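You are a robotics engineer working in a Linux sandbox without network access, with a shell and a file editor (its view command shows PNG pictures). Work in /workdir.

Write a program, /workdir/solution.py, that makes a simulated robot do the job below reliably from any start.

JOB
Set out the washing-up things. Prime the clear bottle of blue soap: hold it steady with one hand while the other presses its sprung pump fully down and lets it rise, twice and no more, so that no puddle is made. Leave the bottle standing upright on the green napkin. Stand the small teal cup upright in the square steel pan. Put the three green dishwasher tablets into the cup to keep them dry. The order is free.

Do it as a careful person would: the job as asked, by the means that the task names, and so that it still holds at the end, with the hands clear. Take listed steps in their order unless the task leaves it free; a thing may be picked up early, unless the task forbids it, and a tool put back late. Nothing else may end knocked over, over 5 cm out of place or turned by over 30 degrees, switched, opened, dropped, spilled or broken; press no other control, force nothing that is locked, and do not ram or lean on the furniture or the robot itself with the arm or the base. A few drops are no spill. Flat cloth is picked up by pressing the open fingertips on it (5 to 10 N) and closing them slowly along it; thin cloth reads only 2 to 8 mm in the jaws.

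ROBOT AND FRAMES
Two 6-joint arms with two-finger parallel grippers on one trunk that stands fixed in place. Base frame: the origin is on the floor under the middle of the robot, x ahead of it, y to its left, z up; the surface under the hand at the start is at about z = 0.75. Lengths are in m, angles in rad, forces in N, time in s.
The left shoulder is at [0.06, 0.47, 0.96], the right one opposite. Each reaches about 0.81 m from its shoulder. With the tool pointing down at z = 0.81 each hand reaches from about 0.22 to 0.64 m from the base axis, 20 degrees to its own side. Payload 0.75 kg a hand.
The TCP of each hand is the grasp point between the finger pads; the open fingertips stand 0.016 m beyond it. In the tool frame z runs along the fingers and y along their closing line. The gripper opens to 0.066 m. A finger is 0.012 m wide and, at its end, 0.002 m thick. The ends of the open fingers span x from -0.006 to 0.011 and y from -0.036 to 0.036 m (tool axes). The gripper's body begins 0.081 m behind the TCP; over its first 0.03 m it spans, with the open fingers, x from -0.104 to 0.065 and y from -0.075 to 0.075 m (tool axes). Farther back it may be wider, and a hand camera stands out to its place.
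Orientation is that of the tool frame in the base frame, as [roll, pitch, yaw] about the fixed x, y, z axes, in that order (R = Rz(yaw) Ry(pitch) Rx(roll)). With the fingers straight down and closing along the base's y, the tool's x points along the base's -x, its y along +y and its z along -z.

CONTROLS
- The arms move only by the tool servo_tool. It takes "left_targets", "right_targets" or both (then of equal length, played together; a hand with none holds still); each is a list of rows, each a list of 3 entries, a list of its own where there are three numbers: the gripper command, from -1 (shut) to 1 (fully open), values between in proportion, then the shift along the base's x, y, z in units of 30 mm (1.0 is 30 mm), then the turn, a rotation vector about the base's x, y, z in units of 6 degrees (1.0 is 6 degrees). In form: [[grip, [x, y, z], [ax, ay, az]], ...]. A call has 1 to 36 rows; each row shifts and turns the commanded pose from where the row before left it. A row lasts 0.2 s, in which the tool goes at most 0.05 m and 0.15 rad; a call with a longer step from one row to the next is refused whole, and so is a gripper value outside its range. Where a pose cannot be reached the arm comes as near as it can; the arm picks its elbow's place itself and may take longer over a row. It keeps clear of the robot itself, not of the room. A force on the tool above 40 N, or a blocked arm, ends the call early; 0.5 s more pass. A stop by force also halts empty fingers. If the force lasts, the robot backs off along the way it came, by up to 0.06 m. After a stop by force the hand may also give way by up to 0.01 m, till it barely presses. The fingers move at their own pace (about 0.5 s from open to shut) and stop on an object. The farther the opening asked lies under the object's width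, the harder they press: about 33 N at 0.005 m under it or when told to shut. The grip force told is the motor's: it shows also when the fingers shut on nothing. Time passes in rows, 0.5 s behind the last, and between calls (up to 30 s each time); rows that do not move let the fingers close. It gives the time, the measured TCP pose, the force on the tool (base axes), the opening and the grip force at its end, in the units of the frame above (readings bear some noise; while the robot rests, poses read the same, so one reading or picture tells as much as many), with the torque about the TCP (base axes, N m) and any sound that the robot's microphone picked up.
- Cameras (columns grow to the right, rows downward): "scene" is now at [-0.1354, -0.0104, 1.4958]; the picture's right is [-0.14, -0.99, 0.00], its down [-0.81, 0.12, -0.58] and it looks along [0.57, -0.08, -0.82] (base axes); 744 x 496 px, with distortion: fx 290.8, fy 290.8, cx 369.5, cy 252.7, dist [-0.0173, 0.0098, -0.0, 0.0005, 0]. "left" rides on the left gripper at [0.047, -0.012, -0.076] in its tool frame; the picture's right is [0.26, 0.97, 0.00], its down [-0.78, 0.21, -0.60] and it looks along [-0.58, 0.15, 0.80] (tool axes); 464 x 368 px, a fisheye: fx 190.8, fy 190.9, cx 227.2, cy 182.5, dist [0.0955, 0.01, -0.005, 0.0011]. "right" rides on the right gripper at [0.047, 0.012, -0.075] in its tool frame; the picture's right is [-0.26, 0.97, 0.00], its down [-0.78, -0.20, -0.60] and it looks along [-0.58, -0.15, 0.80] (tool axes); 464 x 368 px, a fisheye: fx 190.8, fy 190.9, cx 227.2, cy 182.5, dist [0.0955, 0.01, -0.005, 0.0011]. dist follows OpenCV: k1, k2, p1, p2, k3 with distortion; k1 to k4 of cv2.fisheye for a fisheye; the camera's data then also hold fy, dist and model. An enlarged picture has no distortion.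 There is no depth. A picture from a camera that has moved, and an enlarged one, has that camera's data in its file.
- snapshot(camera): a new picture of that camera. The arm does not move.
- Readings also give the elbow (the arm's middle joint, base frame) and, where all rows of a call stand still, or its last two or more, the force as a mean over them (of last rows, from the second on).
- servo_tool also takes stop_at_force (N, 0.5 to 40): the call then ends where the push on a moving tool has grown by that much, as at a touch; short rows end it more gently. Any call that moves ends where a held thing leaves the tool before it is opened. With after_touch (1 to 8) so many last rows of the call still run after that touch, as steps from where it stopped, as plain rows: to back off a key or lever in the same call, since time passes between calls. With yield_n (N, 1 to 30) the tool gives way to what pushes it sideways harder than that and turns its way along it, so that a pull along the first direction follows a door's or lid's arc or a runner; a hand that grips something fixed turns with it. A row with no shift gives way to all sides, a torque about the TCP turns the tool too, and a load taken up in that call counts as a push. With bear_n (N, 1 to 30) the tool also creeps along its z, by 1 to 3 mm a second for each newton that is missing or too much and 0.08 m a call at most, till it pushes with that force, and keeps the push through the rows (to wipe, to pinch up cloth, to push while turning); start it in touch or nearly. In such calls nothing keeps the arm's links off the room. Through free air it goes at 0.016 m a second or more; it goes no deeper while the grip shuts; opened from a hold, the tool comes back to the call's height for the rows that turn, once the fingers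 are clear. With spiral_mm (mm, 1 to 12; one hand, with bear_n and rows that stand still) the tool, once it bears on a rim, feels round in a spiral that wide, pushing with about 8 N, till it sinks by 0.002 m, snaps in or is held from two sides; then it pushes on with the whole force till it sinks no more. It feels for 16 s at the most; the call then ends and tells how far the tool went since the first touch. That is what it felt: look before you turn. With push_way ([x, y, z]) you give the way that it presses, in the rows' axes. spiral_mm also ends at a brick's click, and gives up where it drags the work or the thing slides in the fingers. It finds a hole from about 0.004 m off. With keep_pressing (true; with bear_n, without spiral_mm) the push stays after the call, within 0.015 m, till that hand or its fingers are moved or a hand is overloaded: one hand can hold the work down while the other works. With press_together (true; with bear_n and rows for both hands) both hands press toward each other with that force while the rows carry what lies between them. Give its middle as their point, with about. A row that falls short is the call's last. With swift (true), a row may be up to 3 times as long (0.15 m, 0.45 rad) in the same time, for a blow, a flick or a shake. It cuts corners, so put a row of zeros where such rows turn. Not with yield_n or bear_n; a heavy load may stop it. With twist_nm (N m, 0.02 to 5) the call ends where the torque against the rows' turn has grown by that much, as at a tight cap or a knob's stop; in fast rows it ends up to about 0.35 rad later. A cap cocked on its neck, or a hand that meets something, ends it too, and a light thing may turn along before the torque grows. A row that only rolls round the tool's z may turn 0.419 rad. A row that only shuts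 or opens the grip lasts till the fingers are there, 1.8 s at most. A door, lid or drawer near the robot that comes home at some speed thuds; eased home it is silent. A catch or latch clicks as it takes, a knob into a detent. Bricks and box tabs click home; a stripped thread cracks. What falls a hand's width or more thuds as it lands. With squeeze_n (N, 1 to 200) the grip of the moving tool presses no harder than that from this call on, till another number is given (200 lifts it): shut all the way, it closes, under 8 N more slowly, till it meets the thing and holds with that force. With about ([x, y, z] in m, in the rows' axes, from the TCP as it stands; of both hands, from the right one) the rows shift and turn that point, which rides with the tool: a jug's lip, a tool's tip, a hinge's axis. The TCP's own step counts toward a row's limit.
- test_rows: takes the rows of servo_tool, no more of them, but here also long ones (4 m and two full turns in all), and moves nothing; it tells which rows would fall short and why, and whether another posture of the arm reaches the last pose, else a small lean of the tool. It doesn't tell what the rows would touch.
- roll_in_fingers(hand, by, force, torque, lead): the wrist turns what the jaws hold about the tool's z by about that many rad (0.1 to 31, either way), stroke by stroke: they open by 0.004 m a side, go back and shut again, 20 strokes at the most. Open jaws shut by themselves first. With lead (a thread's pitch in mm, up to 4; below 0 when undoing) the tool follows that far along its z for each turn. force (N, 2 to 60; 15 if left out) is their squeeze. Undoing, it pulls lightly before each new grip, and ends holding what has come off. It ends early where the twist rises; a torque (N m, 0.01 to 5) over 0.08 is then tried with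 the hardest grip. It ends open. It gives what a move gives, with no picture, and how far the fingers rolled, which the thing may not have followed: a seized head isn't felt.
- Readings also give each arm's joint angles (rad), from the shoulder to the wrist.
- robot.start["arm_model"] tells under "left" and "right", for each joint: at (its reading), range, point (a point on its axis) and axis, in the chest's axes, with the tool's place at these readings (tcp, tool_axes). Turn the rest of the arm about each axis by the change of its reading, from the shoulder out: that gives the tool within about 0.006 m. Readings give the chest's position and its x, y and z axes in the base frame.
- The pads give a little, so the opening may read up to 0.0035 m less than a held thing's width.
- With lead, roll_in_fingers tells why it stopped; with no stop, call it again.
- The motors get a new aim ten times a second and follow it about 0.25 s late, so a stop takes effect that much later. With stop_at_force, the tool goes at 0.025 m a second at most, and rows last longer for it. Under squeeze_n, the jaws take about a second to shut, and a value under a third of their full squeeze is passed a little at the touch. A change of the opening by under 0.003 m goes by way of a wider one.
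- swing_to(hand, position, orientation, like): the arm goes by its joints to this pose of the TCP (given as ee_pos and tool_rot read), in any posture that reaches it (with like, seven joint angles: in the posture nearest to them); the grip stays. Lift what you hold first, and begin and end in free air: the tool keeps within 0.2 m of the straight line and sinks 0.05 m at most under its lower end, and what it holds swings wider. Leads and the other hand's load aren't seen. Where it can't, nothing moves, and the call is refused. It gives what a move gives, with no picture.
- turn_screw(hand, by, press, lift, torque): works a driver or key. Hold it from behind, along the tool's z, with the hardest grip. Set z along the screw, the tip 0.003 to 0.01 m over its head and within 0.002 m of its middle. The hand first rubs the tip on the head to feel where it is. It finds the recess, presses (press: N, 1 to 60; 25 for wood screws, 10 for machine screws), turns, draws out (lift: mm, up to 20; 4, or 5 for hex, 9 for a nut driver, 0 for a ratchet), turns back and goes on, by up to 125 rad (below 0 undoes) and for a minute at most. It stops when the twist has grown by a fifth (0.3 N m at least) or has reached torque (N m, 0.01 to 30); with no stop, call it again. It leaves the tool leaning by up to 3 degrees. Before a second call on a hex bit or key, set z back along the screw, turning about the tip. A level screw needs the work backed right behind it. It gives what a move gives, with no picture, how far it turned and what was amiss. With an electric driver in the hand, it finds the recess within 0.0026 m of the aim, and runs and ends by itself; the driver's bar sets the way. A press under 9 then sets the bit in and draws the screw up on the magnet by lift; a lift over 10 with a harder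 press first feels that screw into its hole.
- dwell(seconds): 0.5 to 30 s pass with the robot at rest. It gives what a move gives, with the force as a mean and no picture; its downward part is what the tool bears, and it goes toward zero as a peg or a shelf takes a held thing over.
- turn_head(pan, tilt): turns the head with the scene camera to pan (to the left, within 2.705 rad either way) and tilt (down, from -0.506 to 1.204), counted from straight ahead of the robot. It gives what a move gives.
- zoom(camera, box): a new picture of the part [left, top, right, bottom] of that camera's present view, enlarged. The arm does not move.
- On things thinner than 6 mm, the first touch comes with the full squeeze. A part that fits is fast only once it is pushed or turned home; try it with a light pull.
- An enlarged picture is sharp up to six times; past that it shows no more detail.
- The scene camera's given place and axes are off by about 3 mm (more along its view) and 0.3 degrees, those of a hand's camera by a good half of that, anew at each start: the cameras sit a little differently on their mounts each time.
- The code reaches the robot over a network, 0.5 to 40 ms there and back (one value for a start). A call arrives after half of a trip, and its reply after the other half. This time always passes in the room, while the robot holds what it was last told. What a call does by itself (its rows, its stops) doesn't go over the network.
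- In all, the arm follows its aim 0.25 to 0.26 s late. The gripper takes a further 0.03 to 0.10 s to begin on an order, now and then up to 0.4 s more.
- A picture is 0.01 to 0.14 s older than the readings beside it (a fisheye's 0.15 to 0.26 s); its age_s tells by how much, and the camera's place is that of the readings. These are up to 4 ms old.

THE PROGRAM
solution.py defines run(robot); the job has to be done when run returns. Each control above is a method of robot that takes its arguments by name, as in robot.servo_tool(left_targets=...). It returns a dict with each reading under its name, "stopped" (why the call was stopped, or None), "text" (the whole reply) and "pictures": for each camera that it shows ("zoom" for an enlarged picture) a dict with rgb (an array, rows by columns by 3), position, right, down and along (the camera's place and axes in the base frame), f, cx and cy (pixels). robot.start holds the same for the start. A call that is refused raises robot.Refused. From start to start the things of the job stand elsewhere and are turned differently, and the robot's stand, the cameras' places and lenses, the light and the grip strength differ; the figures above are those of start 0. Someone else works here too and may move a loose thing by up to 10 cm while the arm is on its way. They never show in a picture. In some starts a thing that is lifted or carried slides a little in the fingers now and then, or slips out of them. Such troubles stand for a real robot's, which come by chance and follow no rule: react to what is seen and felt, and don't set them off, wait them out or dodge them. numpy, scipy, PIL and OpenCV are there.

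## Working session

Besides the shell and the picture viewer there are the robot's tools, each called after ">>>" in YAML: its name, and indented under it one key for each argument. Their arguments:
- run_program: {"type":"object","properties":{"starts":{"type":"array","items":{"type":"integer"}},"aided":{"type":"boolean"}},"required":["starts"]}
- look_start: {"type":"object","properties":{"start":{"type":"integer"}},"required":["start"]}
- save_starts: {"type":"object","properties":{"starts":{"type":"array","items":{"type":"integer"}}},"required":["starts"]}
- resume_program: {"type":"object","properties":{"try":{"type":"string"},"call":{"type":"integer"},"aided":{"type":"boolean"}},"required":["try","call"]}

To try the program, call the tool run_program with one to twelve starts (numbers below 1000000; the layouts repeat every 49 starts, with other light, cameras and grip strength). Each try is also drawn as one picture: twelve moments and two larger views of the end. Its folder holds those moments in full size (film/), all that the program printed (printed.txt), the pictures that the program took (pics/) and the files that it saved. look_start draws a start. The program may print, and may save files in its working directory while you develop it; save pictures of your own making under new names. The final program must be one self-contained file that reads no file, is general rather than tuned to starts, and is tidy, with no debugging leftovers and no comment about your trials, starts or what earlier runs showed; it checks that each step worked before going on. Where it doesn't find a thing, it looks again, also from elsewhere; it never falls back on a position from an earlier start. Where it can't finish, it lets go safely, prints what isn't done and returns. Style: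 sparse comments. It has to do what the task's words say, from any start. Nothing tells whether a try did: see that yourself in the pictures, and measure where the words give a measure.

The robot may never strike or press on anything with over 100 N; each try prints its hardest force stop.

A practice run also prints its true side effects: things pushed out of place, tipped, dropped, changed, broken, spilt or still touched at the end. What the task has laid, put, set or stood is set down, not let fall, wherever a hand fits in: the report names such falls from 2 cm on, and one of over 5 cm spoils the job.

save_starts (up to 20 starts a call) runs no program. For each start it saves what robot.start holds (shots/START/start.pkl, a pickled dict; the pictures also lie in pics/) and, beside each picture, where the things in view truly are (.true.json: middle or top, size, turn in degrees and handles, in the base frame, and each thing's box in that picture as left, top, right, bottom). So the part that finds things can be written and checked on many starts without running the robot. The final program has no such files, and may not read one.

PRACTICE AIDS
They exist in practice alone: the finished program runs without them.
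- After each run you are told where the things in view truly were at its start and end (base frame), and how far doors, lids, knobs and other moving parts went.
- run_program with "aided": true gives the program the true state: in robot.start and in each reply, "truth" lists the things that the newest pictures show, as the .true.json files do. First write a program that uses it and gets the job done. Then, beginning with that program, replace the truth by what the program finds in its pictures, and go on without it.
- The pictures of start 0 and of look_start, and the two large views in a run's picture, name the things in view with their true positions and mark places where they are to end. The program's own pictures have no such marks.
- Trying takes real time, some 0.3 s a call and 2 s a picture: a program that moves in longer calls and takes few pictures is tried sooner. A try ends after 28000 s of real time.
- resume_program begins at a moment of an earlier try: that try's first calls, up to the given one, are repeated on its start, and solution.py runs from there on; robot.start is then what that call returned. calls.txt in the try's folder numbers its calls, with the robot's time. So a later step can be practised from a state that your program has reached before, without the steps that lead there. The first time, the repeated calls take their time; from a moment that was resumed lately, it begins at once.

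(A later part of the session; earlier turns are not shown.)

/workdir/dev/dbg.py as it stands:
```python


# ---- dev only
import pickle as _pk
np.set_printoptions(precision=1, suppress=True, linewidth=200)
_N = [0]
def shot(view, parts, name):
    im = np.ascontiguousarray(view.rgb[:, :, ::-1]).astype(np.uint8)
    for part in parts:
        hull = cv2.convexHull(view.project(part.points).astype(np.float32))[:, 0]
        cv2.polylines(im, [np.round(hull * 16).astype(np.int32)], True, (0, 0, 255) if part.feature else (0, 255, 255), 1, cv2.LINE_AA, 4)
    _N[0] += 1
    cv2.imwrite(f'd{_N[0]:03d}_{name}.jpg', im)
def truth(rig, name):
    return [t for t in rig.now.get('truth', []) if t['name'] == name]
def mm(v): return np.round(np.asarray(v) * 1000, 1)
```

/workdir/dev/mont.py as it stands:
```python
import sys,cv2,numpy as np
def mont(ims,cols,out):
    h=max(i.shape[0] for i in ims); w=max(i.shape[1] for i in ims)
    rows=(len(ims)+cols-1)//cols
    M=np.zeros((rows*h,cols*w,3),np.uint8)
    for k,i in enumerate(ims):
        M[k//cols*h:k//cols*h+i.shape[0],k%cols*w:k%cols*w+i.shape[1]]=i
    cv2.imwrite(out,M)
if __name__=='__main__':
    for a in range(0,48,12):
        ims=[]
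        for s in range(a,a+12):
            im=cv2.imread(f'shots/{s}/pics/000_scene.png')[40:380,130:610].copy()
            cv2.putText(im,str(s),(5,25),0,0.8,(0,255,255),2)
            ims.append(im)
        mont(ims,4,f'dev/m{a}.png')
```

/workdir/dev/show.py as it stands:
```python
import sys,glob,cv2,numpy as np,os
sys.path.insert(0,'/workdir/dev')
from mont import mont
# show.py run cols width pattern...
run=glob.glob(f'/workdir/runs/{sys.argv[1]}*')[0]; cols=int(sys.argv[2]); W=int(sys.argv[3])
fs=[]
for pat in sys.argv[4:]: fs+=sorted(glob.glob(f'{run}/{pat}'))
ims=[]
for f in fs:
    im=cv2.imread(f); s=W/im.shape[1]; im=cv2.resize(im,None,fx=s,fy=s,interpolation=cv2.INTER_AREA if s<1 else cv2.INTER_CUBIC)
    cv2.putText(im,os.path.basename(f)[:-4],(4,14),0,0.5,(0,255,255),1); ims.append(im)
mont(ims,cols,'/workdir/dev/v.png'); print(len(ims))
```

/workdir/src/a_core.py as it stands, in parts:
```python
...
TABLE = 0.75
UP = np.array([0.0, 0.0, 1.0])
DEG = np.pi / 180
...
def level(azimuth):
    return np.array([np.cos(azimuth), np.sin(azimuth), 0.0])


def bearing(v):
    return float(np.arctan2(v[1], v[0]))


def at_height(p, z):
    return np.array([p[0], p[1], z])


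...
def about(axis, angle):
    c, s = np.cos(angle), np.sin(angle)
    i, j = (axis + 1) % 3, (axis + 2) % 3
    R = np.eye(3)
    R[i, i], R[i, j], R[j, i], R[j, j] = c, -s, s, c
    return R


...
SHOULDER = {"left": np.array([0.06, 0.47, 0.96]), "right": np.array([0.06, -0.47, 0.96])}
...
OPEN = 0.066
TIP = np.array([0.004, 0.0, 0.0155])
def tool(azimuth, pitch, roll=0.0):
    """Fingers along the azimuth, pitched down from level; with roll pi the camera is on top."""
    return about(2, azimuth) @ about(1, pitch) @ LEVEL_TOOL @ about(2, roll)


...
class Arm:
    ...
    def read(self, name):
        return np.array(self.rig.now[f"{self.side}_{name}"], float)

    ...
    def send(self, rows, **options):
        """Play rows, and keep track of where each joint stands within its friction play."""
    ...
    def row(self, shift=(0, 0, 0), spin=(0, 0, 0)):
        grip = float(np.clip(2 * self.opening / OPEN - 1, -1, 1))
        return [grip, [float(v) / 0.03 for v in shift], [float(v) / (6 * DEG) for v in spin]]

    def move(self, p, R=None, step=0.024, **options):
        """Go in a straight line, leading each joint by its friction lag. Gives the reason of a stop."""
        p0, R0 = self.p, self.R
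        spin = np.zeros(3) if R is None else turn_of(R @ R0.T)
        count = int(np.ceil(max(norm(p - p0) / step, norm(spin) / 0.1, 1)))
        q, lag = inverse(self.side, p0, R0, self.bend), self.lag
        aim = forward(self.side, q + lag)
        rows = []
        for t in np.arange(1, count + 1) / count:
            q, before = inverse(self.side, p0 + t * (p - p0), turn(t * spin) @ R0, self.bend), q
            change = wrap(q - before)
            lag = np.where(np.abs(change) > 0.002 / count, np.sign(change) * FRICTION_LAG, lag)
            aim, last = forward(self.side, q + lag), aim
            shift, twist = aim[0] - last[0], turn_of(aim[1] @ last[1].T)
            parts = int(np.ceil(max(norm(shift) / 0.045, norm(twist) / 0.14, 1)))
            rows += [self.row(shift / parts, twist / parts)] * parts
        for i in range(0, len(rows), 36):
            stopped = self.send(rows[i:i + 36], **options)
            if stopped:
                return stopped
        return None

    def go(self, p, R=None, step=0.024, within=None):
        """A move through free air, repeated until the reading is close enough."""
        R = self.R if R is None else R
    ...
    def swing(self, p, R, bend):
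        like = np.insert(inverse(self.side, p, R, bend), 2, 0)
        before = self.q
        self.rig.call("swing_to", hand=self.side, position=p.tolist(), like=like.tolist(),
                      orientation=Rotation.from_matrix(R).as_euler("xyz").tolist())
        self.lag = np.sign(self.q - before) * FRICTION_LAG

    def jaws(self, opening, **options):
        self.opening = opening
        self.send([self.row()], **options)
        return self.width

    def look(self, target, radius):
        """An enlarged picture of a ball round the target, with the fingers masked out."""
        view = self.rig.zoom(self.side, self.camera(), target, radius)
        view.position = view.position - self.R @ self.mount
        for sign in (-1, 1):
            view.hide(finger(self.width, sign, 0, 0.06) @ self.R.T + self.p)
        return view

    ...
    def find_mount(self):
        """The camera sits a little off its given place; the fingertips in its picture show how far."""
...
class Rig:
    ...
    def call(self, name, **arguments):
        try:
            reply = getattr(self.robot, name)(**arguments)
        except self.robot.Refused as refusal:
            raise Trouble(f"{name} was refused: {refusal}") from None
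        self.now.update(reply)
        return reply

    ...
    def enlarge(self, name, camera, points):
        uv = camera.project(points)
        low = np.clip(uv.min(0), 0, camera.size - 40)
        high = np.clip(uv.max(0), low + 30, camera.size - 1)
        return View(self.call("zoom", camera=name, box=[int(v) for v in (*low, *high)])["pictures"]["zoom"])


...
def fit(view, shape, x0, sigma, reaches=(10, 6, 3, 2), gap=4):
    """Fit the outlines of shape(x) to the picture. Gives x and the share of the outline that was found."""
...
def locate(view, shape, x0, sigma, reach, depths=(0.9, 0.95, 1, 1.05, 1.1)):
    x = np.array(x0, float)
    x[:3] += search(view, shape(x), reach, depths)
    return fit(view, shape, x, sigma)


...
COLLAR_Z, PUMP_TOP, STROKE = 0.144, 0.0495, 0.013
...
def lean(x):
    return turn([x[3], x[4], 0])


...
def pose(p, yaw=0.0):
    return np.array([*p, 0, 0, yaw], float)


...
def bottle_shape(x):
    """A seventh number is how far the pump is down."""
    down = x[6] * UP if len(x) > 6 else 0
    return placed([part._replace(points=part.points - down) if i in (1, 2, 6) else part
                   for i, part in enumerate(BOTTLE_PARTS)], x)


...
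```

>>> run_program:
  starts: [0]
  aided: true

```text
start 0: the program ran to its end; ended at 44 s after 53 calls; force stops 0; side effects: hand soap is still touched; picture: runs/013_start0/film.png
truly, at the start (base frame, m): hand soap bottle middle [0.389, -0.027, 0.828], turned 178.0 degrees; hand soap pump middle [0.389, -0.023, 0.928], slid to -0.0 (shut 0.0, open 0.013); green napkin middle [0.52, -0.26, 0.75], its own corners [[0.647, -0.091, 0.75], [0.35, -0.133, 0.75], [0.392, -0.43, 0.75], [0.689, -0.388, 0.75]], 100% lying open; brush cup middle [0.4, 0.25, 0.788], turned 180.0 degrees; cakepan top [0.55, 0.14, 0.754], turned 180.0 degrees; dishwasher tablet middle [0.396, 0.129, 0.758], turned -81.0 degrees; dishwasher tablet middle [0.312, 0.131, 0.758], turned -93.0 degrees; dishwasher tablet middle [0.299, 0.016, 0.758], turned -5.0 degrees; cake pan middle [0.55, 0.14, 0.772], turned 180.0 degrees; bunch of keys middle [0.4, -0.28, 0.754], turned -150.0 degrees
truly, at the end (base frame, m): hand soap bottle middle [0.388, -0.015, 0.83], turned 162.0 degrees; hand soap pump middle [0.393, -0.009, 0.93], slid to -0.0 (shut 0.0, open 0.013); green napkin middle [0.52, -0.26, 0.75], its own corners [[0.647, -0.091, 0.75], [0.35, -0.133, 0.75], [0.392, -0.43, 0.75], [0.689, -0.388, 0.75]], 100% lying open; brush cup middle [0.4, 0.25, 0.788], turned 180.0 degrees; cakepan top [0.55, 0.14, 0.754], turned 180.0 degrees; dishwasher tablet middle [0.396, 0.129, 0.758], turned -81.0 degrees; dishwasher tablet middle [0.312, 0.131, 0.758], turned -93.0 degrees; dishwasher tablet middle [0.299, 0.016, 0.758], turned -5.0 degrees; bunch of keys middle [0.4, -0.28, 0.754], turned -150.0 degrees; cake pan middle [0.55, 0.14, 0.772], turned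 180.0 degrees; orange middle [0.784, -0.029, 0.793], turned -180.0 degrees; fork middle [0.71, 0.2, 0.756], turned 180.0 degrees
truly, parts that move: hand soap pump slides from 0 (shut) to 13 (open) mm: -0 at the start, -0 to 10 on the way, -0 at the end
, 0.829], 1, 178.0)], [-0.0])
shut rel [-22.2   0.6  -6.4] lean [1.2 2. ] pump -0.9 0.8 w 63.3 0.4 ([([0.388, -0.023, 0.829], 1, 172.0)], [-0.0])
shut rel [-24.5   0.9  -5.7] lean [1.1 2.4] pump -1.0 0.8 w 59.7 0.8 ([([0.389, -0.02, 0.829], 1, 169.0)], [-0.0])
shut rel [-26.1   0.8  -5.3] lean [0.7 2.6] pump -1.0 0.8 w 56.9 0.9 ([([0.389, -0.018, 0.83], 2, 167.0)], [-0.0])
dwell rel [-25.7   0.6  -3.2] lean [0.2 2.9] pump -0.9 0.79 w 56.9 0.2 ([([0.389, -0.018, 0.83], 2, 167.0)], [-0.0])
left sees [ -0.6  -0.5 -11.3] [ 2.4 -4.5  2. ] [-3.1  2.3] 0.8596938775510204
left sees [ -1.5   1.6 -14. ] [-0.7  6.  -1.6] [-3.4  2.7] 0.8922651933701657
left sees [-0.9 -0.6 -4.4] [-0.4 12.6  5.1] [-4.9  1.5] 0.8338278931750742
0 [-0.2 -0.2  2.5] [  8.5 -15.5   4.7] [ 0.9  0.4 -6.4] None
press rel [-34.   -2.3  -4.6] lean [-3.3  2.9] pump 1.0 0.79 w 56.9 0.1 ([([0.389, -0.013, 0.832], 5, 167.0)], [0.0022])
1 [-0.  -0.6  1.3] [  8.6 -15.2   5.9] [ 0.9  1.1 -5.6] None
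press rel [-33.9  -2.2  -4.2] lean [-3.2  3. ] pump 1.8 0.79 w 56.9 0.0 ([([0.389, -0.013, 0.832], 5, 167.0)], [0.0031])
2 [ 0.2 -0.9  1.2] [  7.6 -12.6   5.9] [ 0.5  1.  -5.3] None
press rel [-33.6  -2.   -3.7] lean [-3.1  3.1] pump 2.2 0.8 w 56.9 0.0 ([([0.39, -0.013, 0.832], 5, 167.0)], [0.0032])
3 [ 0.5 -1.6  0.6] [  6.1 -11.6   7.3] [ 1.6  1.6 -5.7] None
press rel [-33.5  -1.9  -3.4] lean [-3.   3.1] pump 2.9 0.82 w 56.9 0.0 ([([0.39, -0.013, 0.832], 5, 167.0)], [0.0039])
4 [-0.4 -1.3 -0.6] [  5.7 -12.    7.6] [ 0.7  1.4 -6. ] None
press rel [-33.3  -2.7  -3.1] lean [-3.   2.9] pump 3.9 0.82 w 56.9 0.0 ([([0.389, -0.013, 0.831], 5, 167.0)], [0.005])
5 [-0.1 -1.9 -1.3] [ 5.4 -8.1  7. ] [ 1.8  1.8 -5. ] None
press rel [-33.1  -2.5  -2.9] lean [-2.9  3. ] pump -0.4 0.71 w 56.9 0.1 ([([0.39, -0.013, 0.831], 5, 167.0)], [0.0056])
6 [-0.  -1.8 -3.9] [ 5.  -9.6  8.6] [ 1.9  1.2 -6. ] None
press rel [-33.2  -2.5  -2.7] lean [-2.9  3. ] pump -0.5 0.69 w 56.9 0.1 ([([0.39, -0.013, 0.831], 5, 167.0)], [0.0079])
7 [-0.  -1.8 -5.1] [  5.8 -11.4  10.2] [ 0.7  2.6 -5.3] None
press rel [-33.2  -2.5  -2.4] lean [-2.9  3. ] pump -0.7 0.69 w 56.9 0.0 ([([0.39, -0.013, 0.831], 5, 167.0)], [0.0091])
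8 [ 0.3 -2.  -5.7] [  4.6 -10.5  11.3] [ 3.1  1.2 -5. ] None
press rel [-33.1  -2.1  -2.3] lean [-2.7  3.1] pump -0.9 0.68 w 56.9 0.1 ([([0.39, -0.013, 0.831], 5, 167.0)], [0.0099])
[ 0.1  1.2 32.4] [-1.   0.3 -8.3]
up rel [-28.2  -1.7   0.9] lean [0.3 3.2] pump -0.9 0.79 w 56.9 0.7 ([([0.388, -0.015, 0.83], 3, 162.0)], [-0.0])
```

```bash
cd /workdir; head -32 runs/013_start0/printed.txt | cut -c1-200;  python3 dev/show.py 013 4 350 'd00[589]*.jpg' 'd01[0258]*' 'd02[12]*'
```

```text
mount [-0.9 -1.2  2.5] [-0.7 -0.2  0.4]
go err [ 1.  -0.4  3.5] [-0.  -0.1 -0.3]
b rel [-100.5  -10.2   45.6] lean [1.5 1.2] pump -1.0 0.84 w 66.0 0.0 ([([0.389, -0.027, 0.828], 0, 178.0)], [-0.0])
go err [ 0.1 -0.7 -3.7] [-0.1 -0.  -0.1]
b rel [-61.2   1.   -8.2] lean [2.1 1.3] pump -1.0 0.84 w 66.0 0.1 ([([0.389, -0.027, 0.828], 0, 178.0)], [-0.0])
go err [-0.2 -0.5 -5.5] [ 0.1  0.1 -0.1]
b rel [-41.1   1.2 -13.2] lean [1.7 1.1] pump -1.7 0.8 w 66.0 0.0 ([([0.389, -0.027, 0.828], 0, 178.0)], [-0.0])
go err [-0.7  1.  -8.2] [-0.8  0.7 -0.2]
b rel [-27.5   0.4 -13.5] lean [1.5 0.9] pump -1.7 0.8 w 66.0 0.0 ([([0.389, -0.027, 0.828], 0, 178.0)], [-0.0])
go err [-0.9  1.  -3.6] [-0.9  0.3  0.3]
b rel [-20.3   1.2  -8.3] lean [1.2 1.2] pump -1.0 0.77 w 66.0 0.2 ([([0.389, -0.026, 0.829], 1, 178.0)], [-0.0])
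shut rel [-22.2   0.6  -6.4] lean [1.2 2. ] pump -0.9 0.8 w 63.3 0.4 ([([0.388, -0.023, 0.829], 1, 172.0)], [-0.0])
shut rel [-24.5   0.9  -5.7] lean [1.1 2.4] pump -1.0 0.8 w 59.7 0.8 ([([0.389, -0.02, 0.829], 1, 169.0)], [-0.0])
shut rel [-26.1   0.8  -5.3] lean [0.7 2.6] pump -1.0 0.8 w 56.9 0.9 ([([0.389, -0.018, 0.83], 2, 167.0)], [-0.0])
dwell rel [-25.7   0.6  -3.2] lean [0.2 2.9] pump -0.9 0.79 w 56.9 0.2 ([([0.389, -0.018, 0.83], 2, 167.0)], [-0.0])
left sees [ -0.6  -0.5 -11.3] [ 2.4 -4.5  2. ] [-3.1  2.3] 0.8596938775510204
left sees [ -1.5   1.6 -14. ] [-0.7  6.  -1.6] [-3.4  2.7] 0.8922651933701657
left sees [-0.9 -0.6 -4.4] [-0.4 12.6  5.1] [-4.9  1.5] 0.8338278931750742
0 [-0.2 -0.2  2.5] [  8.5 -15.5   4.7] [ 0.9  0.4 -6.4] None
press rel [-34.   -2.3  -4.6] lean [-3.3  2.9] pump 1.0 0.79 w 56.9 0.1 ([([0.389, -0.013, 0.832], 5, 167.0)], [0.0022])
1 [-0.  -0.6  1.3] [  8.6 -15.2   5.9] [ 0.9  1.1 -5.6] None
press rel [-33.9  -2.2  -4.2] lean [-3.2  3. ] pump 1.8 0.79 w 56.9 0.0 ([([0.389, -0.013, 0.832], 5, 167.0)], [0.0031])
2 [ 0.2 -0.9  1.2] [  7.6 -12.6   5.9] [ 0.5  1.  -5.3] None
press rel [-33.6  -2.   -3.7] lean [-3.1  3.1] pump 2.2 0.8 w 56.9 0.0 ([([0.39, -0.013, 0.832], 5, 167.0)], [0.0032])
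3 [ 0.5 -1.6  0.6] [  6.1 -11.6   7.3] [ 1.6  1.6 -5.7] None
press rel [-33.5  -1.9  -3.4] lean [-3.   3.1] pump 2.9 0.82 w 56.9 0.0 ([([0.39, -0.013, 0.832], 5, 167.0)], [0.0039])
4 [-0.4 -1.3 -0.6] [  5.7 -12.    7.6] [ 0.7  1.4 -6. ] None
press rel [-33.3  -2.7  -3.1] lean [-3.   2.9] pump 3.9 0.82 w 56.9 0.0 ([([0.389, -0.013, 0.831], 5, 167.0)], [0.005])
5 [-0.1 -1.9 -1.3] [ 5.4 -8.1  7. ] [ 1.8  1.8 -5. ] None
press rel [-33.1  -2.5  -2.9] lean [-2.9  3. ] pump -0.4 0.71 w 56.9 0.1 ([([0.39, -0.013, 0.831], 5, 167.0)], [0.0056])
6 [-0.  -1.8 -3.9] [ 5.  -9.6  8.6] [ 1.9  1.2 -6. ] None
press rel [-33.2  -2.5  -2.7] lean [-2.9  3. ] pump -0.5 0.69 w 56.9 0.1 ([([0.39, -0.013, 0.831], 5, 167.0)], [0.0079])
9
```

View /workdir/dev/v.png

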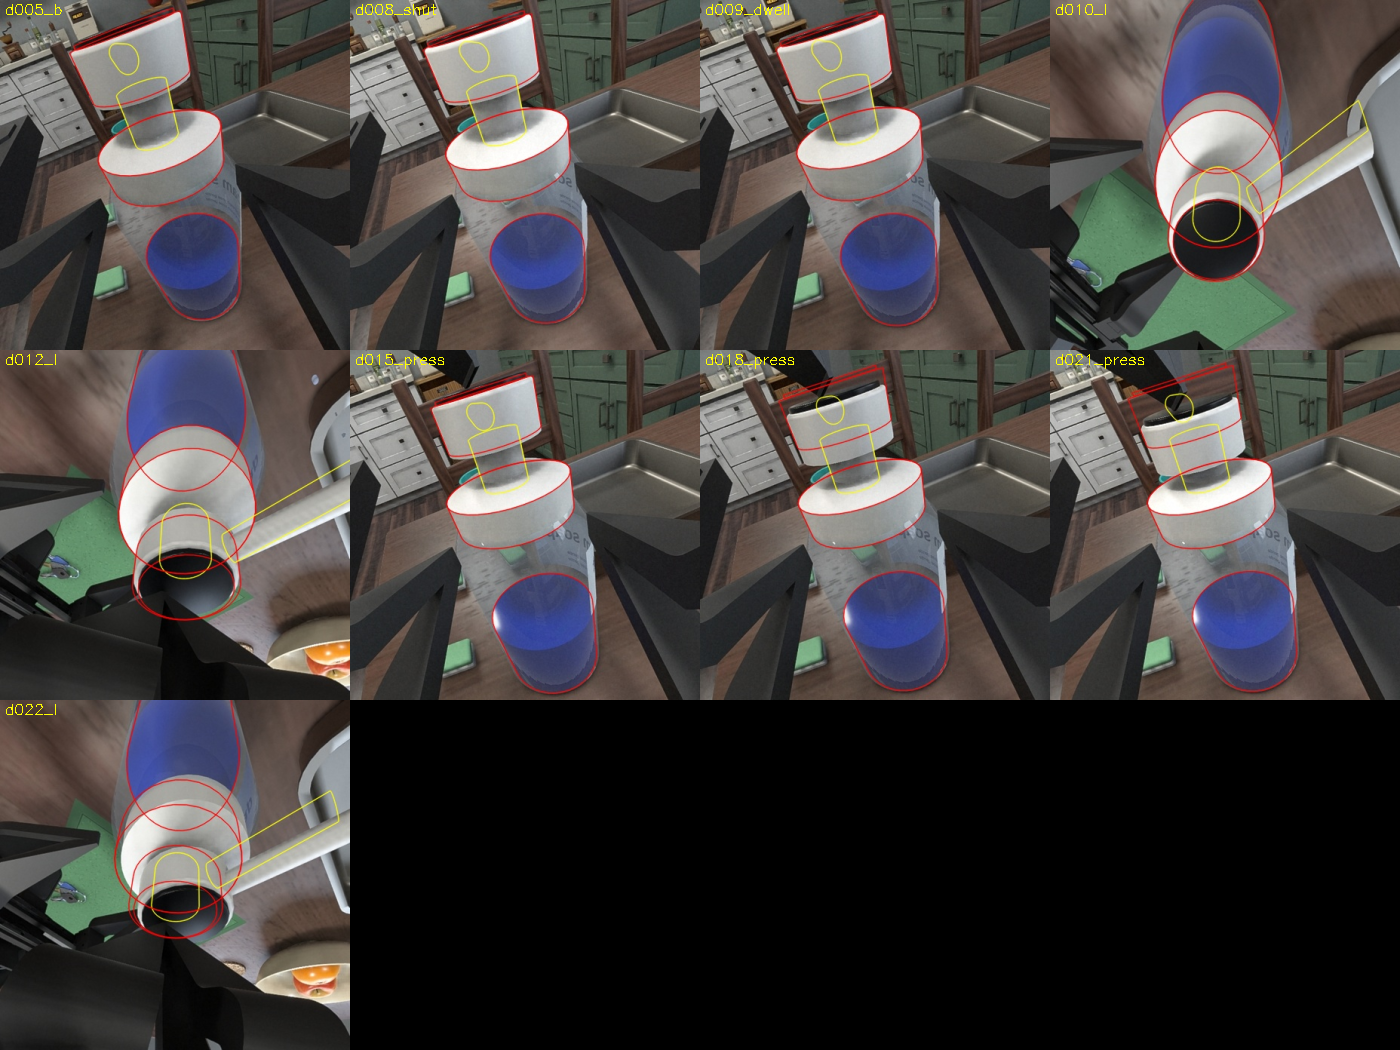

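```bash
cd /workdir; python3 - <<'EOF'
s=open('src/a_core.py').read()
s=s.replace('''            if stopped:
                return stopped
        return None

    def go''','''            if stopped:
                return stopped
        self.lag = lag
        return None

    def go''')
open('src/a_core.py','w').write(s)
EOF
cat > dev/e10.py <<'EOF'
def run(robot):
    rig = Rig(robot); L, Rr = rig.left, rig.right
    t = truth(rig, 'hand soap bottle')[0]
    B = pose(at_height(t['centre'], TABLE + COLLAR_Z), t['yaw'] * DEG - np.pi / 2)
    Rr.go(np.array([0.30, -0.3, 1.1]), tool(0.6, np.pi / 2))
    L.go(np.array([0.28, 0.40, 1.1]), tool(-0.3, np.pi / 2))
    Rr.find_mount(); print('mount', mm(Rr.mount))
    az = bearing(B[:3] - SHOULDER['right']) + 25 * DEG
    R = tool(az, 20 * DEG, np.pi); u = level(az)
    Rr.swing(B[:3] - 0.16 * u + 0.13 * UP, R, -1)
    x = B.copy(); Rw = R
    def tb():
        return [(t['centre'], t.get('tilt'), t['yaw']) for t in truth(rig, 'hand soap bottle')], [t['now'] for t in truth(rig, 'hand soap pump')]
    def rel(x):
        return mm((Rr.p + Rr.R @ TIP - x[:3]) @ lean(x) @ about(2, az))
    def see(x, tag='b'):
        v = Rr.look(x[:3] - 0.0 * UP, 0.085)
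        x, q = locate(v, bottle_shape, x, [.01, .01, .01, .07, .07, 1e-4], 0.02)
        shot(v, bottle_shape(x), tag)
        print(tag, 'rel', rel(x), 'lean', x[3:5] / DEG, round(q, 2), 'w', mm(Rr.width), rig.now['right_gripper_force'], tb())
        return x
    for s in (0.1, 0.05, 0.02):
        goal = x[:3] - s * u + 0.026 * UP - Rw @ TIP
        Rr.move(goal, Rw); print('go err', mm(Rr.p - goal))
        x = see(x); Rw = lean(x) @ R
    for d in (0.004, 0.012, 0.02, 0.03, 0.04, 0.05):
        goal = x[:3] + d * u + 0.024 * UP - Rw @ TIP
        st = Rr.move(goal, Rw, step=0.01); print('go err', mm(Rr.p - goal), st)
        Rr.jaws(0.0, squeeze_n=6); y = see(x, 'shut')
        if d < 0.025: x = y
        Rr.jaws(OPEN)
EOF
cat src/a_core.py dev/dbg.py dev/e10.py > solution.py
```

```text
(no output)
```

>>> run_program:
  starts: [0]
  aided: true

```text
start 0: the program ran to its end; ended at 46 s after 34 calls; force stops 0; side effects: none; picture: runs/014_start0/film.png
truly, at the start (base frame, m): hand soap bottle middle [0.389, -0.027, 0.828], turned 178.0 degrees; hand soap pump middle [0.389, -0.023, 0.928], slid to -0.0 (shut 0.0, open 0.013); green napkin middle [0.52, -0.26, 0.75], its own corners [[0.647, -0.091, 0.75], [0.35, -0.133, 0.75], [0.392, -0.43, 0.75], [0.689, -0.388, 0.75]], 100% lying open; brush cup middle [0.4, 0.25, 0.788], turned 180.0 degrees; cakepan top [0.55, 0.14, 0.754], turned 180.0 degrees; dishwasher tablet middle [0.396, 0.129, 0.758], turned -81.0 degrees; dishwasher tablet middle [0.312, 0.131, 0.758], turned -93.0 degrees; dishwasher tablet middle [0.299, 0.016, 0.758], turned -5.0 degrees; cake pan middle [0.55, 0.14, 0.772], turned 180.0 degrees; bunch of keys middle [0.4, -0.28, 0.754], turned -150.0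 degrees
truly, at the end (base frame, m): hand soap bottle middle [0.389, -0.027, 0.828], turned 178.0 degrees; hand soap pump middle [0.389, -0.023, 0.928], slid to -0.0 (shut 0.0, open 0.013); green napkin middle [0.52, -0.26, 0.75], its own corners [[0.647, -0.091, 0.75], [0.35, -0.133, 0.75], [0.392, -0.43, 0.75], [0.689, -0.388, 0.75]], 100% lying open; brush cup middle [0.4, 0.25, 0.788], turned 180.0 degrees; cakepan top [0.55, 0.14, 0.754], turned 180.0 degrees; dishwasher tablet middle [0.396, 0.129, 0.758], turned -81.0 degrees; dishwasher tablet middle [0.312, 0.131, 0.758], turned -93.0 degrees; dishwasher tablet middle [0.299, 0.016, 0.758], turned -5.0 degrees; cake pan middle [0.55, 0.14, 0.772], turned 180.0 degrees; bunch of keys middle [0.4, -0.28, 0.754], turned -150.0 degrees; fork middle [0.71, 0.2, 0.756], turned 180.0 degrees; orange middle [0.784, -0.029, 0.793], turned -180.0 degrees; fruit bowl middle [0.82, -0.04, 0.788], turned 180.0 degrees
truly, parts that move: hand soap pump slides from 0 (shut) to 13 (open) mm: -0 at the start, -0 to -0 on the way, -0 at the end
mount [-1.2 -1.3  2.4]
go err [0.4 0.4 4.9]
b rel [-100.5   -9.8   32.1] lean [1.2 1.5] 0.74 w 66.0 0.0 ([([0.389, -0.027, 0.828], 0, 178.0)], [-0.0])
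go err [ 0.4 -0.9 -6.3]
b rel [-52.6  -0.2  17.5] lean [1.  1.4] 0.72 w 66.0 0.1 ([([0.389, -0.027, 0.828], 0, 178.0)], [-0.0])
go err [ 0.2  0.7 -0.2]
b rel [-20.6   1.7  24.3] lean [0.6 1.3] 0.84 w 66.0 0.0 ([([0.389, -0.027, 0.828], 0, 178.0)], [-0.0])
go err [-0.7  0.3 -1. ] None
shut rel [11.4  1.3 22.4] lean [1.6 1.2] 0.88 w 41.1 4.4 ([([0.389, -0.027, 0.829], 0, 178.0)], [-0.0])
go err [-1.1 -1.6 -0.1] None
shut rel [11.6  1.1 24.3] lean [1.5 1.3] 0.89 w 40.9 6.4 ([([0.389, -0.027, 0.829], 0, 178.0)], [-0.0])
go err [-0.   1.1 -0.8] None
shut rel [22.1  1.3 23.1] lean [1.7 1.6] 0.85 w 37.2 7.6 ([([0.39, -0.027, 0.829], 0, 178.0)], [-0.0])
go err [ 1.2 -2.  -0. ] None
shut rel [30.6  0.9 23.1] lean [1.7 2.1] 0.9 w 34.9 4.5 ([([0.39, -0.027, 0.829], 1, 178.0)], [-0.0])
go err [-1.9  0.1 -0.7] None
shut rel [41.2  2.  22.4] lean [1.4 0.9] 0.98 w 31.6 5.4 ([([0.389, -0.027, 0.829], 0, 178.0)], [-0.0])
go err [ 1.8  0.5 -0.7] None
shut rel [ 40.9 -14.3  21.5] lean [2.4 3.4] 0.17 w 28.8 7.1 ([([0.39, -0.027, 0.829], 0, 178.0)], [-0.0])
```

```bash
cd /workdir; cat > dev/e11.py <<'EOF'
def run(robot):
    rig = Rig(robot); L, Rr = rig.left, rig.right
    t = truth(rig, 'hand soap bottle')[0]
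    B = pose(at_height(t['centre'], TABLE + COLLAR_Z), t['yaw'] * DEG - np.pi / 2)
    Rr.go(np.array([0.30, -0.3, 1.1]), tool(0.6, np.pi / 2))
    L.go(np.array([0.28, 0.40, 1.1]), tool(-0.3, np.pi / 2))
    Rr.find_mount(); L.find_mount(); print('mount', mm(Rr.mount))
    az = bearing(B[:3] - SHOULDER['right']) + 25 * DEG
    R = tool(az, 8 * DEG, np.pi); u = level(az)
    Rr.swing(B[:3] - 0.16 * u + 0.13 * UP, R, -1)
    x = B.copy(); Rw = R
    G = np.array([0, 0, 0.0155 - 0.056])
    def tb():
        return [(t['centre'], t.get('tilt'), t['yaw']) for t in truth(rig, 'hand soap bottle')], [t['now'] for t in truth(rig, 'hand soap pump')]
    def rel(x):
        return mm((Rr.p + Rr.R @ G - x[:3]) @ lean(x) @ about(2, az))
    def see(x, tag='b', far=True):
        v = Rr.look(x[:3] - 0.0 * UP, 0.085)
        if far: x, q = locate(v, bottle_shape, x, [.01, .01, .01, .07, .07, 1e-4], 0.02)
        else: x, q = fit(v, bottle_shape, x, [.005, .005, .005, .01, .01, 1e-4], (20, 10, 6, 3, 2))
        shot(v, bottle_shape(x), tag)
        print(tag, 'rel', rel(x), 'lean', x[3:5] / DEG, round(q, 2), 'w', mm(Rr.width), rig.now['right_gripper_force'], 'F', Rr.read('force'), tb())
        return x
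    for s, h in ((0.14, 0.06), (0.08, 0.042), (0.045, 0.04), (0.02, 0.04), (0.0, 0.04)):
        goal = x[:3] - s * u + h * UP - Rw @ G
        Rr.go(goal, Rw, step=0.012, within=0.0015); print('go err', mm(Rr.p - goal))
        x = see(x, far=s > 0.03)
        if s > 0.03: Rw = lean(x) @ R
    for h in (0.034, 0.028, 0.022, 0.017):
        goal = x[:3] + h * UP - Rw @ G
        st = Rr.move(goal, Rw, step=0.006); print('go err', mm(Rr.p - goal), st)
        y = see(x, 'dn', False)
    rig.call('snapshot', camera='right')
    rig.enlarge('scene', rig.scene, B[:3] + np.array([[.15, .15, 0], [-.15, -.15, 0], [.15, -.15, 0], [-.15, .15, 0]]))
    Rr.jaws(0.0); y = see(x, 'shut', False)
    Rr.move(Rr.p + 0.02 * UP); y = see(x + [0, 0, 0.02, 0, 0, 0], 'lift', False)
    rig.call('dwell', seconds=5); y = see(y, 'lift', False)
    Rr.move(Rr.p - 0.02 * UP); y = see(x, 'set', False)
EOF
cat src/a_core.py dev/dbg.py dev/e11.py > solution.py
```

```text
(no output)
```

>>> run_program:
  starts: [0]
  aided: true

```text
start 0: the program ran to its end; ended at 36 s after 42 calls; force stops 0; side effects: hand soap is still touched; picture: runs/015_start0/film.png
truly, at the start (base frame, m): hand soap bottle middle [0.389, -0.027, 0.828], turned 178.0 degrees; hand soap pump middle [0.389, -0.023, 0.928], slid to -0.0 (shut 0.0, open 0.013); green napkin middle [0.52, -0.26, 0.75], its own corners [[0.647, -0.091, 0.75], [0.35, -0.133, 0.75], [0.392, -0.43, 0.75], [0.689, -0.388, 0.75]], 100% lying open; brush cup middle [0.4, 0.25, 0.788], turned 180.0 degrees; cakepan top [0.55, 0.14, 0.754], turned 180.0 degrees; dishwasher tablet middle [0.396, 0.129, 0.758], turned -81.0 degrees; dishwasher tablet middle [0.312, 0.131, 0.758], turned -93.0 degrees; dishwasher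 tablet middle [0.299, 0.016, 0.758], turned -5.0 degrees; cake pan middle [0.55, 0.14, 0.772], turned 180.0 degrees; bunch of keys middle [0.4, -0.28, 0.754], turned -150.0 degrees
truly, at the end (base frame, m): hand soap bottle middle [0.388, -0.029, 0.829], turned 177.0 degrees; hand soap pump middle [0.389, -0.023, 0.929], slid to -0.0 (shut 0.0, open 0.013); green napkin middle [0.52, -0.26, 0.75], its own corners [[0.647, -0.091, 0.75], [0.35, -0.133, 0.75], [0.392, -0.43, 0.75], [0.689, -0.388, 0.75]], 100% lying open; brush cup middle [0.4, 0.25, 0.788], turned 180.0 degrees; cakepan top [0.55, 0.14, 0.754], turned 180.0 degrees; dishwasher tablet middle [0.396, 0.129, 0.758], turned -81.0 degrees; dishwasher tablet middle [0.312, 0.131, 0.758], turned -93.0 degrees; dishwasher tablet middle [0.299, 0.016, 0.758], turned -5.0 degrees; cake pan middle [0.55, 0.14, 0.772], turned 180.0 degrees; bunch of keys middle [0.4, -0.28, 0.754], turned -150.0 degrees; fork middle [0.71, 0.2, 0.756], turned 180.0 degrees; orange middle [0.784, -0.029, 0.793], turned -180.0 degrees; fruit bowl middle [0.82, -0.04, 0.788], turned 180.0 degrees
truly, parts that move: hand soap pump slides from 0 (shut) to 13 (open) mm: -0 at the start, -0 to -0 on the way, -0 at the end
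mount [-1.1 -1.3  2.4]
go err [0.1 1.5 0.9]
b rel [-137.4   -8.3   56.7] lean [1.4 1. ] 0.75 w 66.0 0.0 F [-3.6 -0.7 -9.5] ([([0.389, -0.027, 0.828], 0, 178.0)], [-0.0])
go err [ 0.  -0.6 -1.6]
b rel [-78.7   1.8  44.4] lean [0.7 1.1] 0.84 w 66.0 0.0 F [ 10.8   8.1 -10.3] ([([0.389, -0.027, 0.828], 0, 178.0)], [-0.0])
go err [ 0.2 -0.4  0.5]
b rel [-45.7   0.8  40.3] lean [0.8 1.3] 0.84 w 66.0 0.1 F [4.2 3.8 4.2] ([([0.389, -0.027, 0.828], 0, 178.0)], [-0.0])
go err [ 0.4 -0.5 -0.1]
b rel [-20.2   1.4  40.1] lean [1.2 1.1] 0.85 w 66.0 0.1 F [10.7 12.8 -9.3] ([([0.389, -0.027, 0.828], 0, 178.0)], [-0.0])
go err [ 1.2 -0.2  0.3]
b rel [ 0.6  0.3 40.5] lean [1.4 1.2] 0.87 w 66.0 0.0 F [ -8.5 -11.2   5.1] ([([0.389, -0.027, 0.828], 0, 178.0)], [-0.0])
go err [-0.2  0.2  1.6] None
dn rel [ 1.1  0.6 35.1] lean [1.4 1.4] 0.62 w 66.0 0.0 F [-8.7 -9.8  6.9] ([([0.389, -0.027, 0.828], 0, 178.0)], [-0.0])
go err [-0.4  1.1  5.2] None
dn rel [ 1.7  1.1 31.7] lean [1.4 1.5] 0.65 w 66.0 0.2 F [-9.4 -9.8 10.4] ([([0.389, -0.027, 0.829], 0, 178.0)], [-0.0])
go err [ 0.5  2.3 11.8] None
dn rel [ 1.8  1.  31.9] lean [1.3 1.6] 0.64 w 66.0 0.0 F [-10.5 -11.3  16.6] ([([0.389, -0.026, 0.829], 1, 178.0)], [-0.0])
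go err [ 0.2  1.5 16.6] None
dn rel [ 1.6  1.2 31.4] lean [1.3 1.5] 0.67 w 66.0 0.0 F [ 4.8  2.9 23.7] ([([0.389, -0.027, 0.829], 0, 177.0)], [-0.0])
shut rel [ 1.5  1.1 31.4] lean [1.4 1.5] 0.69 w 65.5 32.7 F [ 4.3  3.7 23.8] ([([0.389, -0.027, 0.829], 0, 177.0)], [-0.0])
lift rel [ 1.8  5.2 11. ] lean [1.6 1.3] 0.29 w 65.5 33.3 F [11.4 13.5 -2. ] ([([0.387, -0.03, 0.829], 0, 177.0)], [-0.0])
lift rel [ 1.9  7.3 10.2] lean [1.6 1.3] 0.27 w 65.5 32.8 F [ 7.9  9.  -1.7] ([([0.387, -0.03, 0.829], 0, 177.0)], [-0.0])
set rel [ 1.9  1.3 31.9] lean [1.7 1.5] 0.67 w 65.7 33.2 F [-13.7 -14.5  26.6] ([([0.388, -0.029, 0.829], 1, 177.0)], [-0.0])
```

```bash
cd /workdir; head -12 runs/015_start0/printed.txt | cut -c1-200; ls runs/015_start0/pics | grep png | tail -8;  python3 dev/show.py 015 4 350 'd00[34579]*.jpg' 'd01[01]*' 'pics/0*_right.png'
```

```text
mount [-1.1 -1.3  2.4]
go err [0.1 1.5 0.9]
b rel [-137.4   -8.3   56.7] lean [1.4 1. ] 0.75 w 66.0 0.0 F [-3.6 -0.7 -9.5] ([([0.389, -0.027, 0.828], 0, 178.0)], [-0.0])
go err [ 0.  -0.6 -1.6]
b rel [-78.7   1.8  44.4] lean [0.7 1.1] 0.84 w 66.0 0.0 F [ 10.8   8.1 -10.3] ([([0.389, -0.027, 0.828], 0, 178.0)], [-0.0])
go err [ 0.2 -0.4  0.5]
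b rel [-45.7   0.8  40.3] lean [0.8 1.3] 0.84 w 66.0 0.1 F [4.2 3.8 4.2] ([([0.389, -0.027, 0.828], 0, 178.0)], [-0.0])
go err [ 0.4 -0.5 -0.1]
b rel [-20.2   1.4  40.1] lean [1.2 1.1] 0.85 w 66.0 0.1 F [10.7 12.8 -9.3] ([([0.389, -0.027, 0.828], 0, 178.0)], [-0.0])
go err [ 1.2 -0.2  0.3]
b rel [ 0.6  0.3 40.5] lean [1.4 1.2] 0.87 w 66.0 0.0 F [ -8.5 -11.2   5.1] ([([0.389, -0.027, 0.828], 0, 178.0)], [-0.0])
go err [-0.2  0.2  1.6] None
034_zoom.png
037_zoom.png
038_right.png
039_zoom.png
041_zoom.png
043_zoom.png
046_zoom.png
048_zoom.png
9
```

View /workdir/dev/v.png

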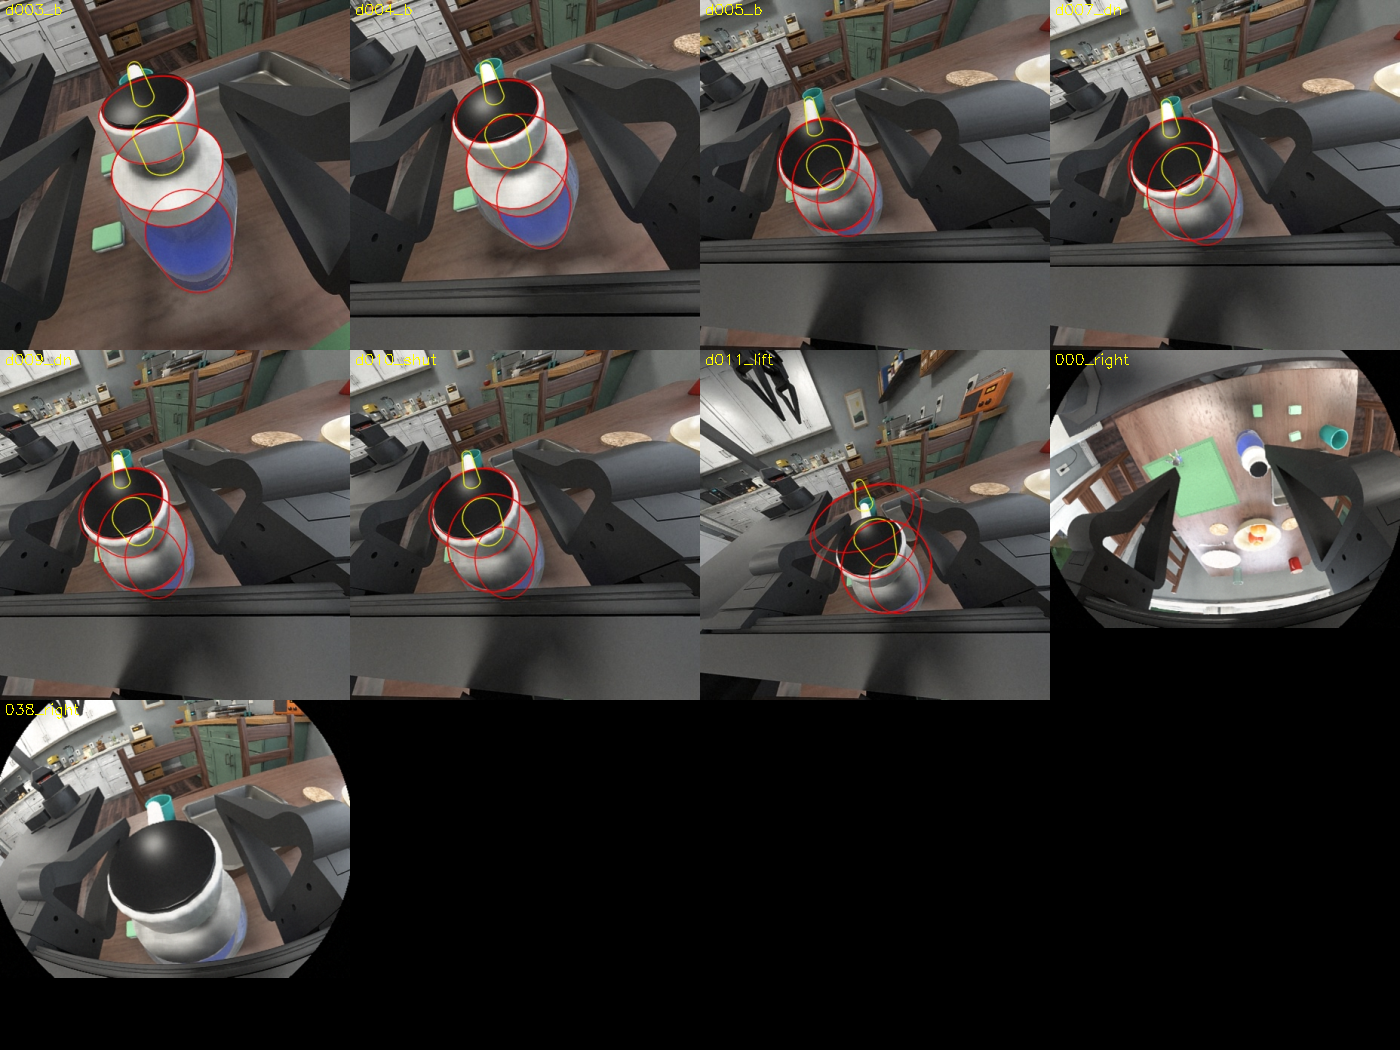

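```bash
cd /workdir; cat > dev/e12.py <<'EOF'
def run(robot):
    rig = Rig(robot); L, Rr = rig.left, rig.right
    t = truth(rig, 'hand soap bottle')[0]
    B = pose(at_height(t['centre'], TABLE + COLLAR_Z), t['yaw'] * DEG - np.pi / 2)
    Rr.go(np.array([0.30, -0.3, 1.1]), tool(0.6, np.pi / 2))
    L.go(np.array([0.28, 0.40, 1.1]), tool(-0.3, np.pi / 2))
    Rr.find_mount(); print('mount', mm(Rr.mount))
    az = bearing(B[:3] - SHOULDER['right']) + 25 * DEG
    R = tool(az, 8 * DEG, np.pi); u = level(az); n = level(az + np.pi / 2)
    Rr.swing(B[:3] - 0.16 * u + 0.13 * UP, R, -1)
    x = B.copy(); Rw = R
    G = np.array([0, 0, 0.0155 - 0.056])
    def tb():
        return [(t['centre'], t.get('tilt'), t['yaw']) for t in truth(rig, 'hand soap bottle')]
    def rel(x):
        return mm((Rr.p + Rr.R @ G - x[:3]) @ lean(x) @ about(2, az))
    def see(x, tag='b', far=True):
        v = Rr.look(x[:3] - 0.0 * UP, 0.07)
        if far: x, q = locate(v, bottle_shape, x, [.01, .01, .01, .07, .07, 1e-4], 0.02)
        else: x, q = fit(v, bottle_shape, x, [.005, .005, .005, .01, .01, 1e-4], (20, 10, 6, 3, 2))
        shot(v, bottle_shape(x), tag)
        if tag != 'b': print(tag, 'rel', rel(x), 'lean', x[3:5] / DEG, round(q, 2), 'w', mm(Rr.width), rig.now['right_gripper_force'], 'F', Rr.read('force'), tb())
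        return x
    for s, h in ((0.14, 0.06), (0.08, 0.045), (0.03, 0.045)):
        Rr.go(x[:3] - s * u + h * UP - Rw @ G, Rw, step=0.012, within=0.0015)
        x = see(x); Rw = lean(x) @ R
    for s, side, pitch in ((-0.006, 0, 8), (-0.003, 0, 8), (0, 0, 8), (0, 0.003, 8), (0, -0.003, 8), (0.002, 0, 20), (-0.003, 0, 20), (0.0, 0, -3)):
        Rw = lean(x) @ tool(az, pitch * DEG, np.pi)
        base = s * u + side * n
        Rr.go(x[:3] + base + 0.05 * UP - Rw @ G, Rw, step=0.012, within=0.0015)
        x = see(x, far=False)
        Rr.move(x[:3] + base + 0.04 * UP - Rw @ G, Rw, step=0.012)
        print('--', mm(s), mm(side), pitch)
        Rr.send([Rr.row([0, 0, -0.004])] * 6)
        y = see(x, 'dn', False)
        Rr.jaws(0.0); y = see(y, 'shut', False)
        Rr.send([Rr.row([0, 0, 0.006])] * 8); y = see(y + [0, 0, 0.003, 0, 0, 0], 'lift', False)
        Rr.send([Rr.row([0, 0, -0.004])] * 10)
        Rr.jaws(OPEN)
        Rr.send([Rr.row([0, 0, 0.008])] * 5)
EOF
cat src/a_core.py dev/dbg.py dev/e12.py > solution.py
```

```text
(no output)
```

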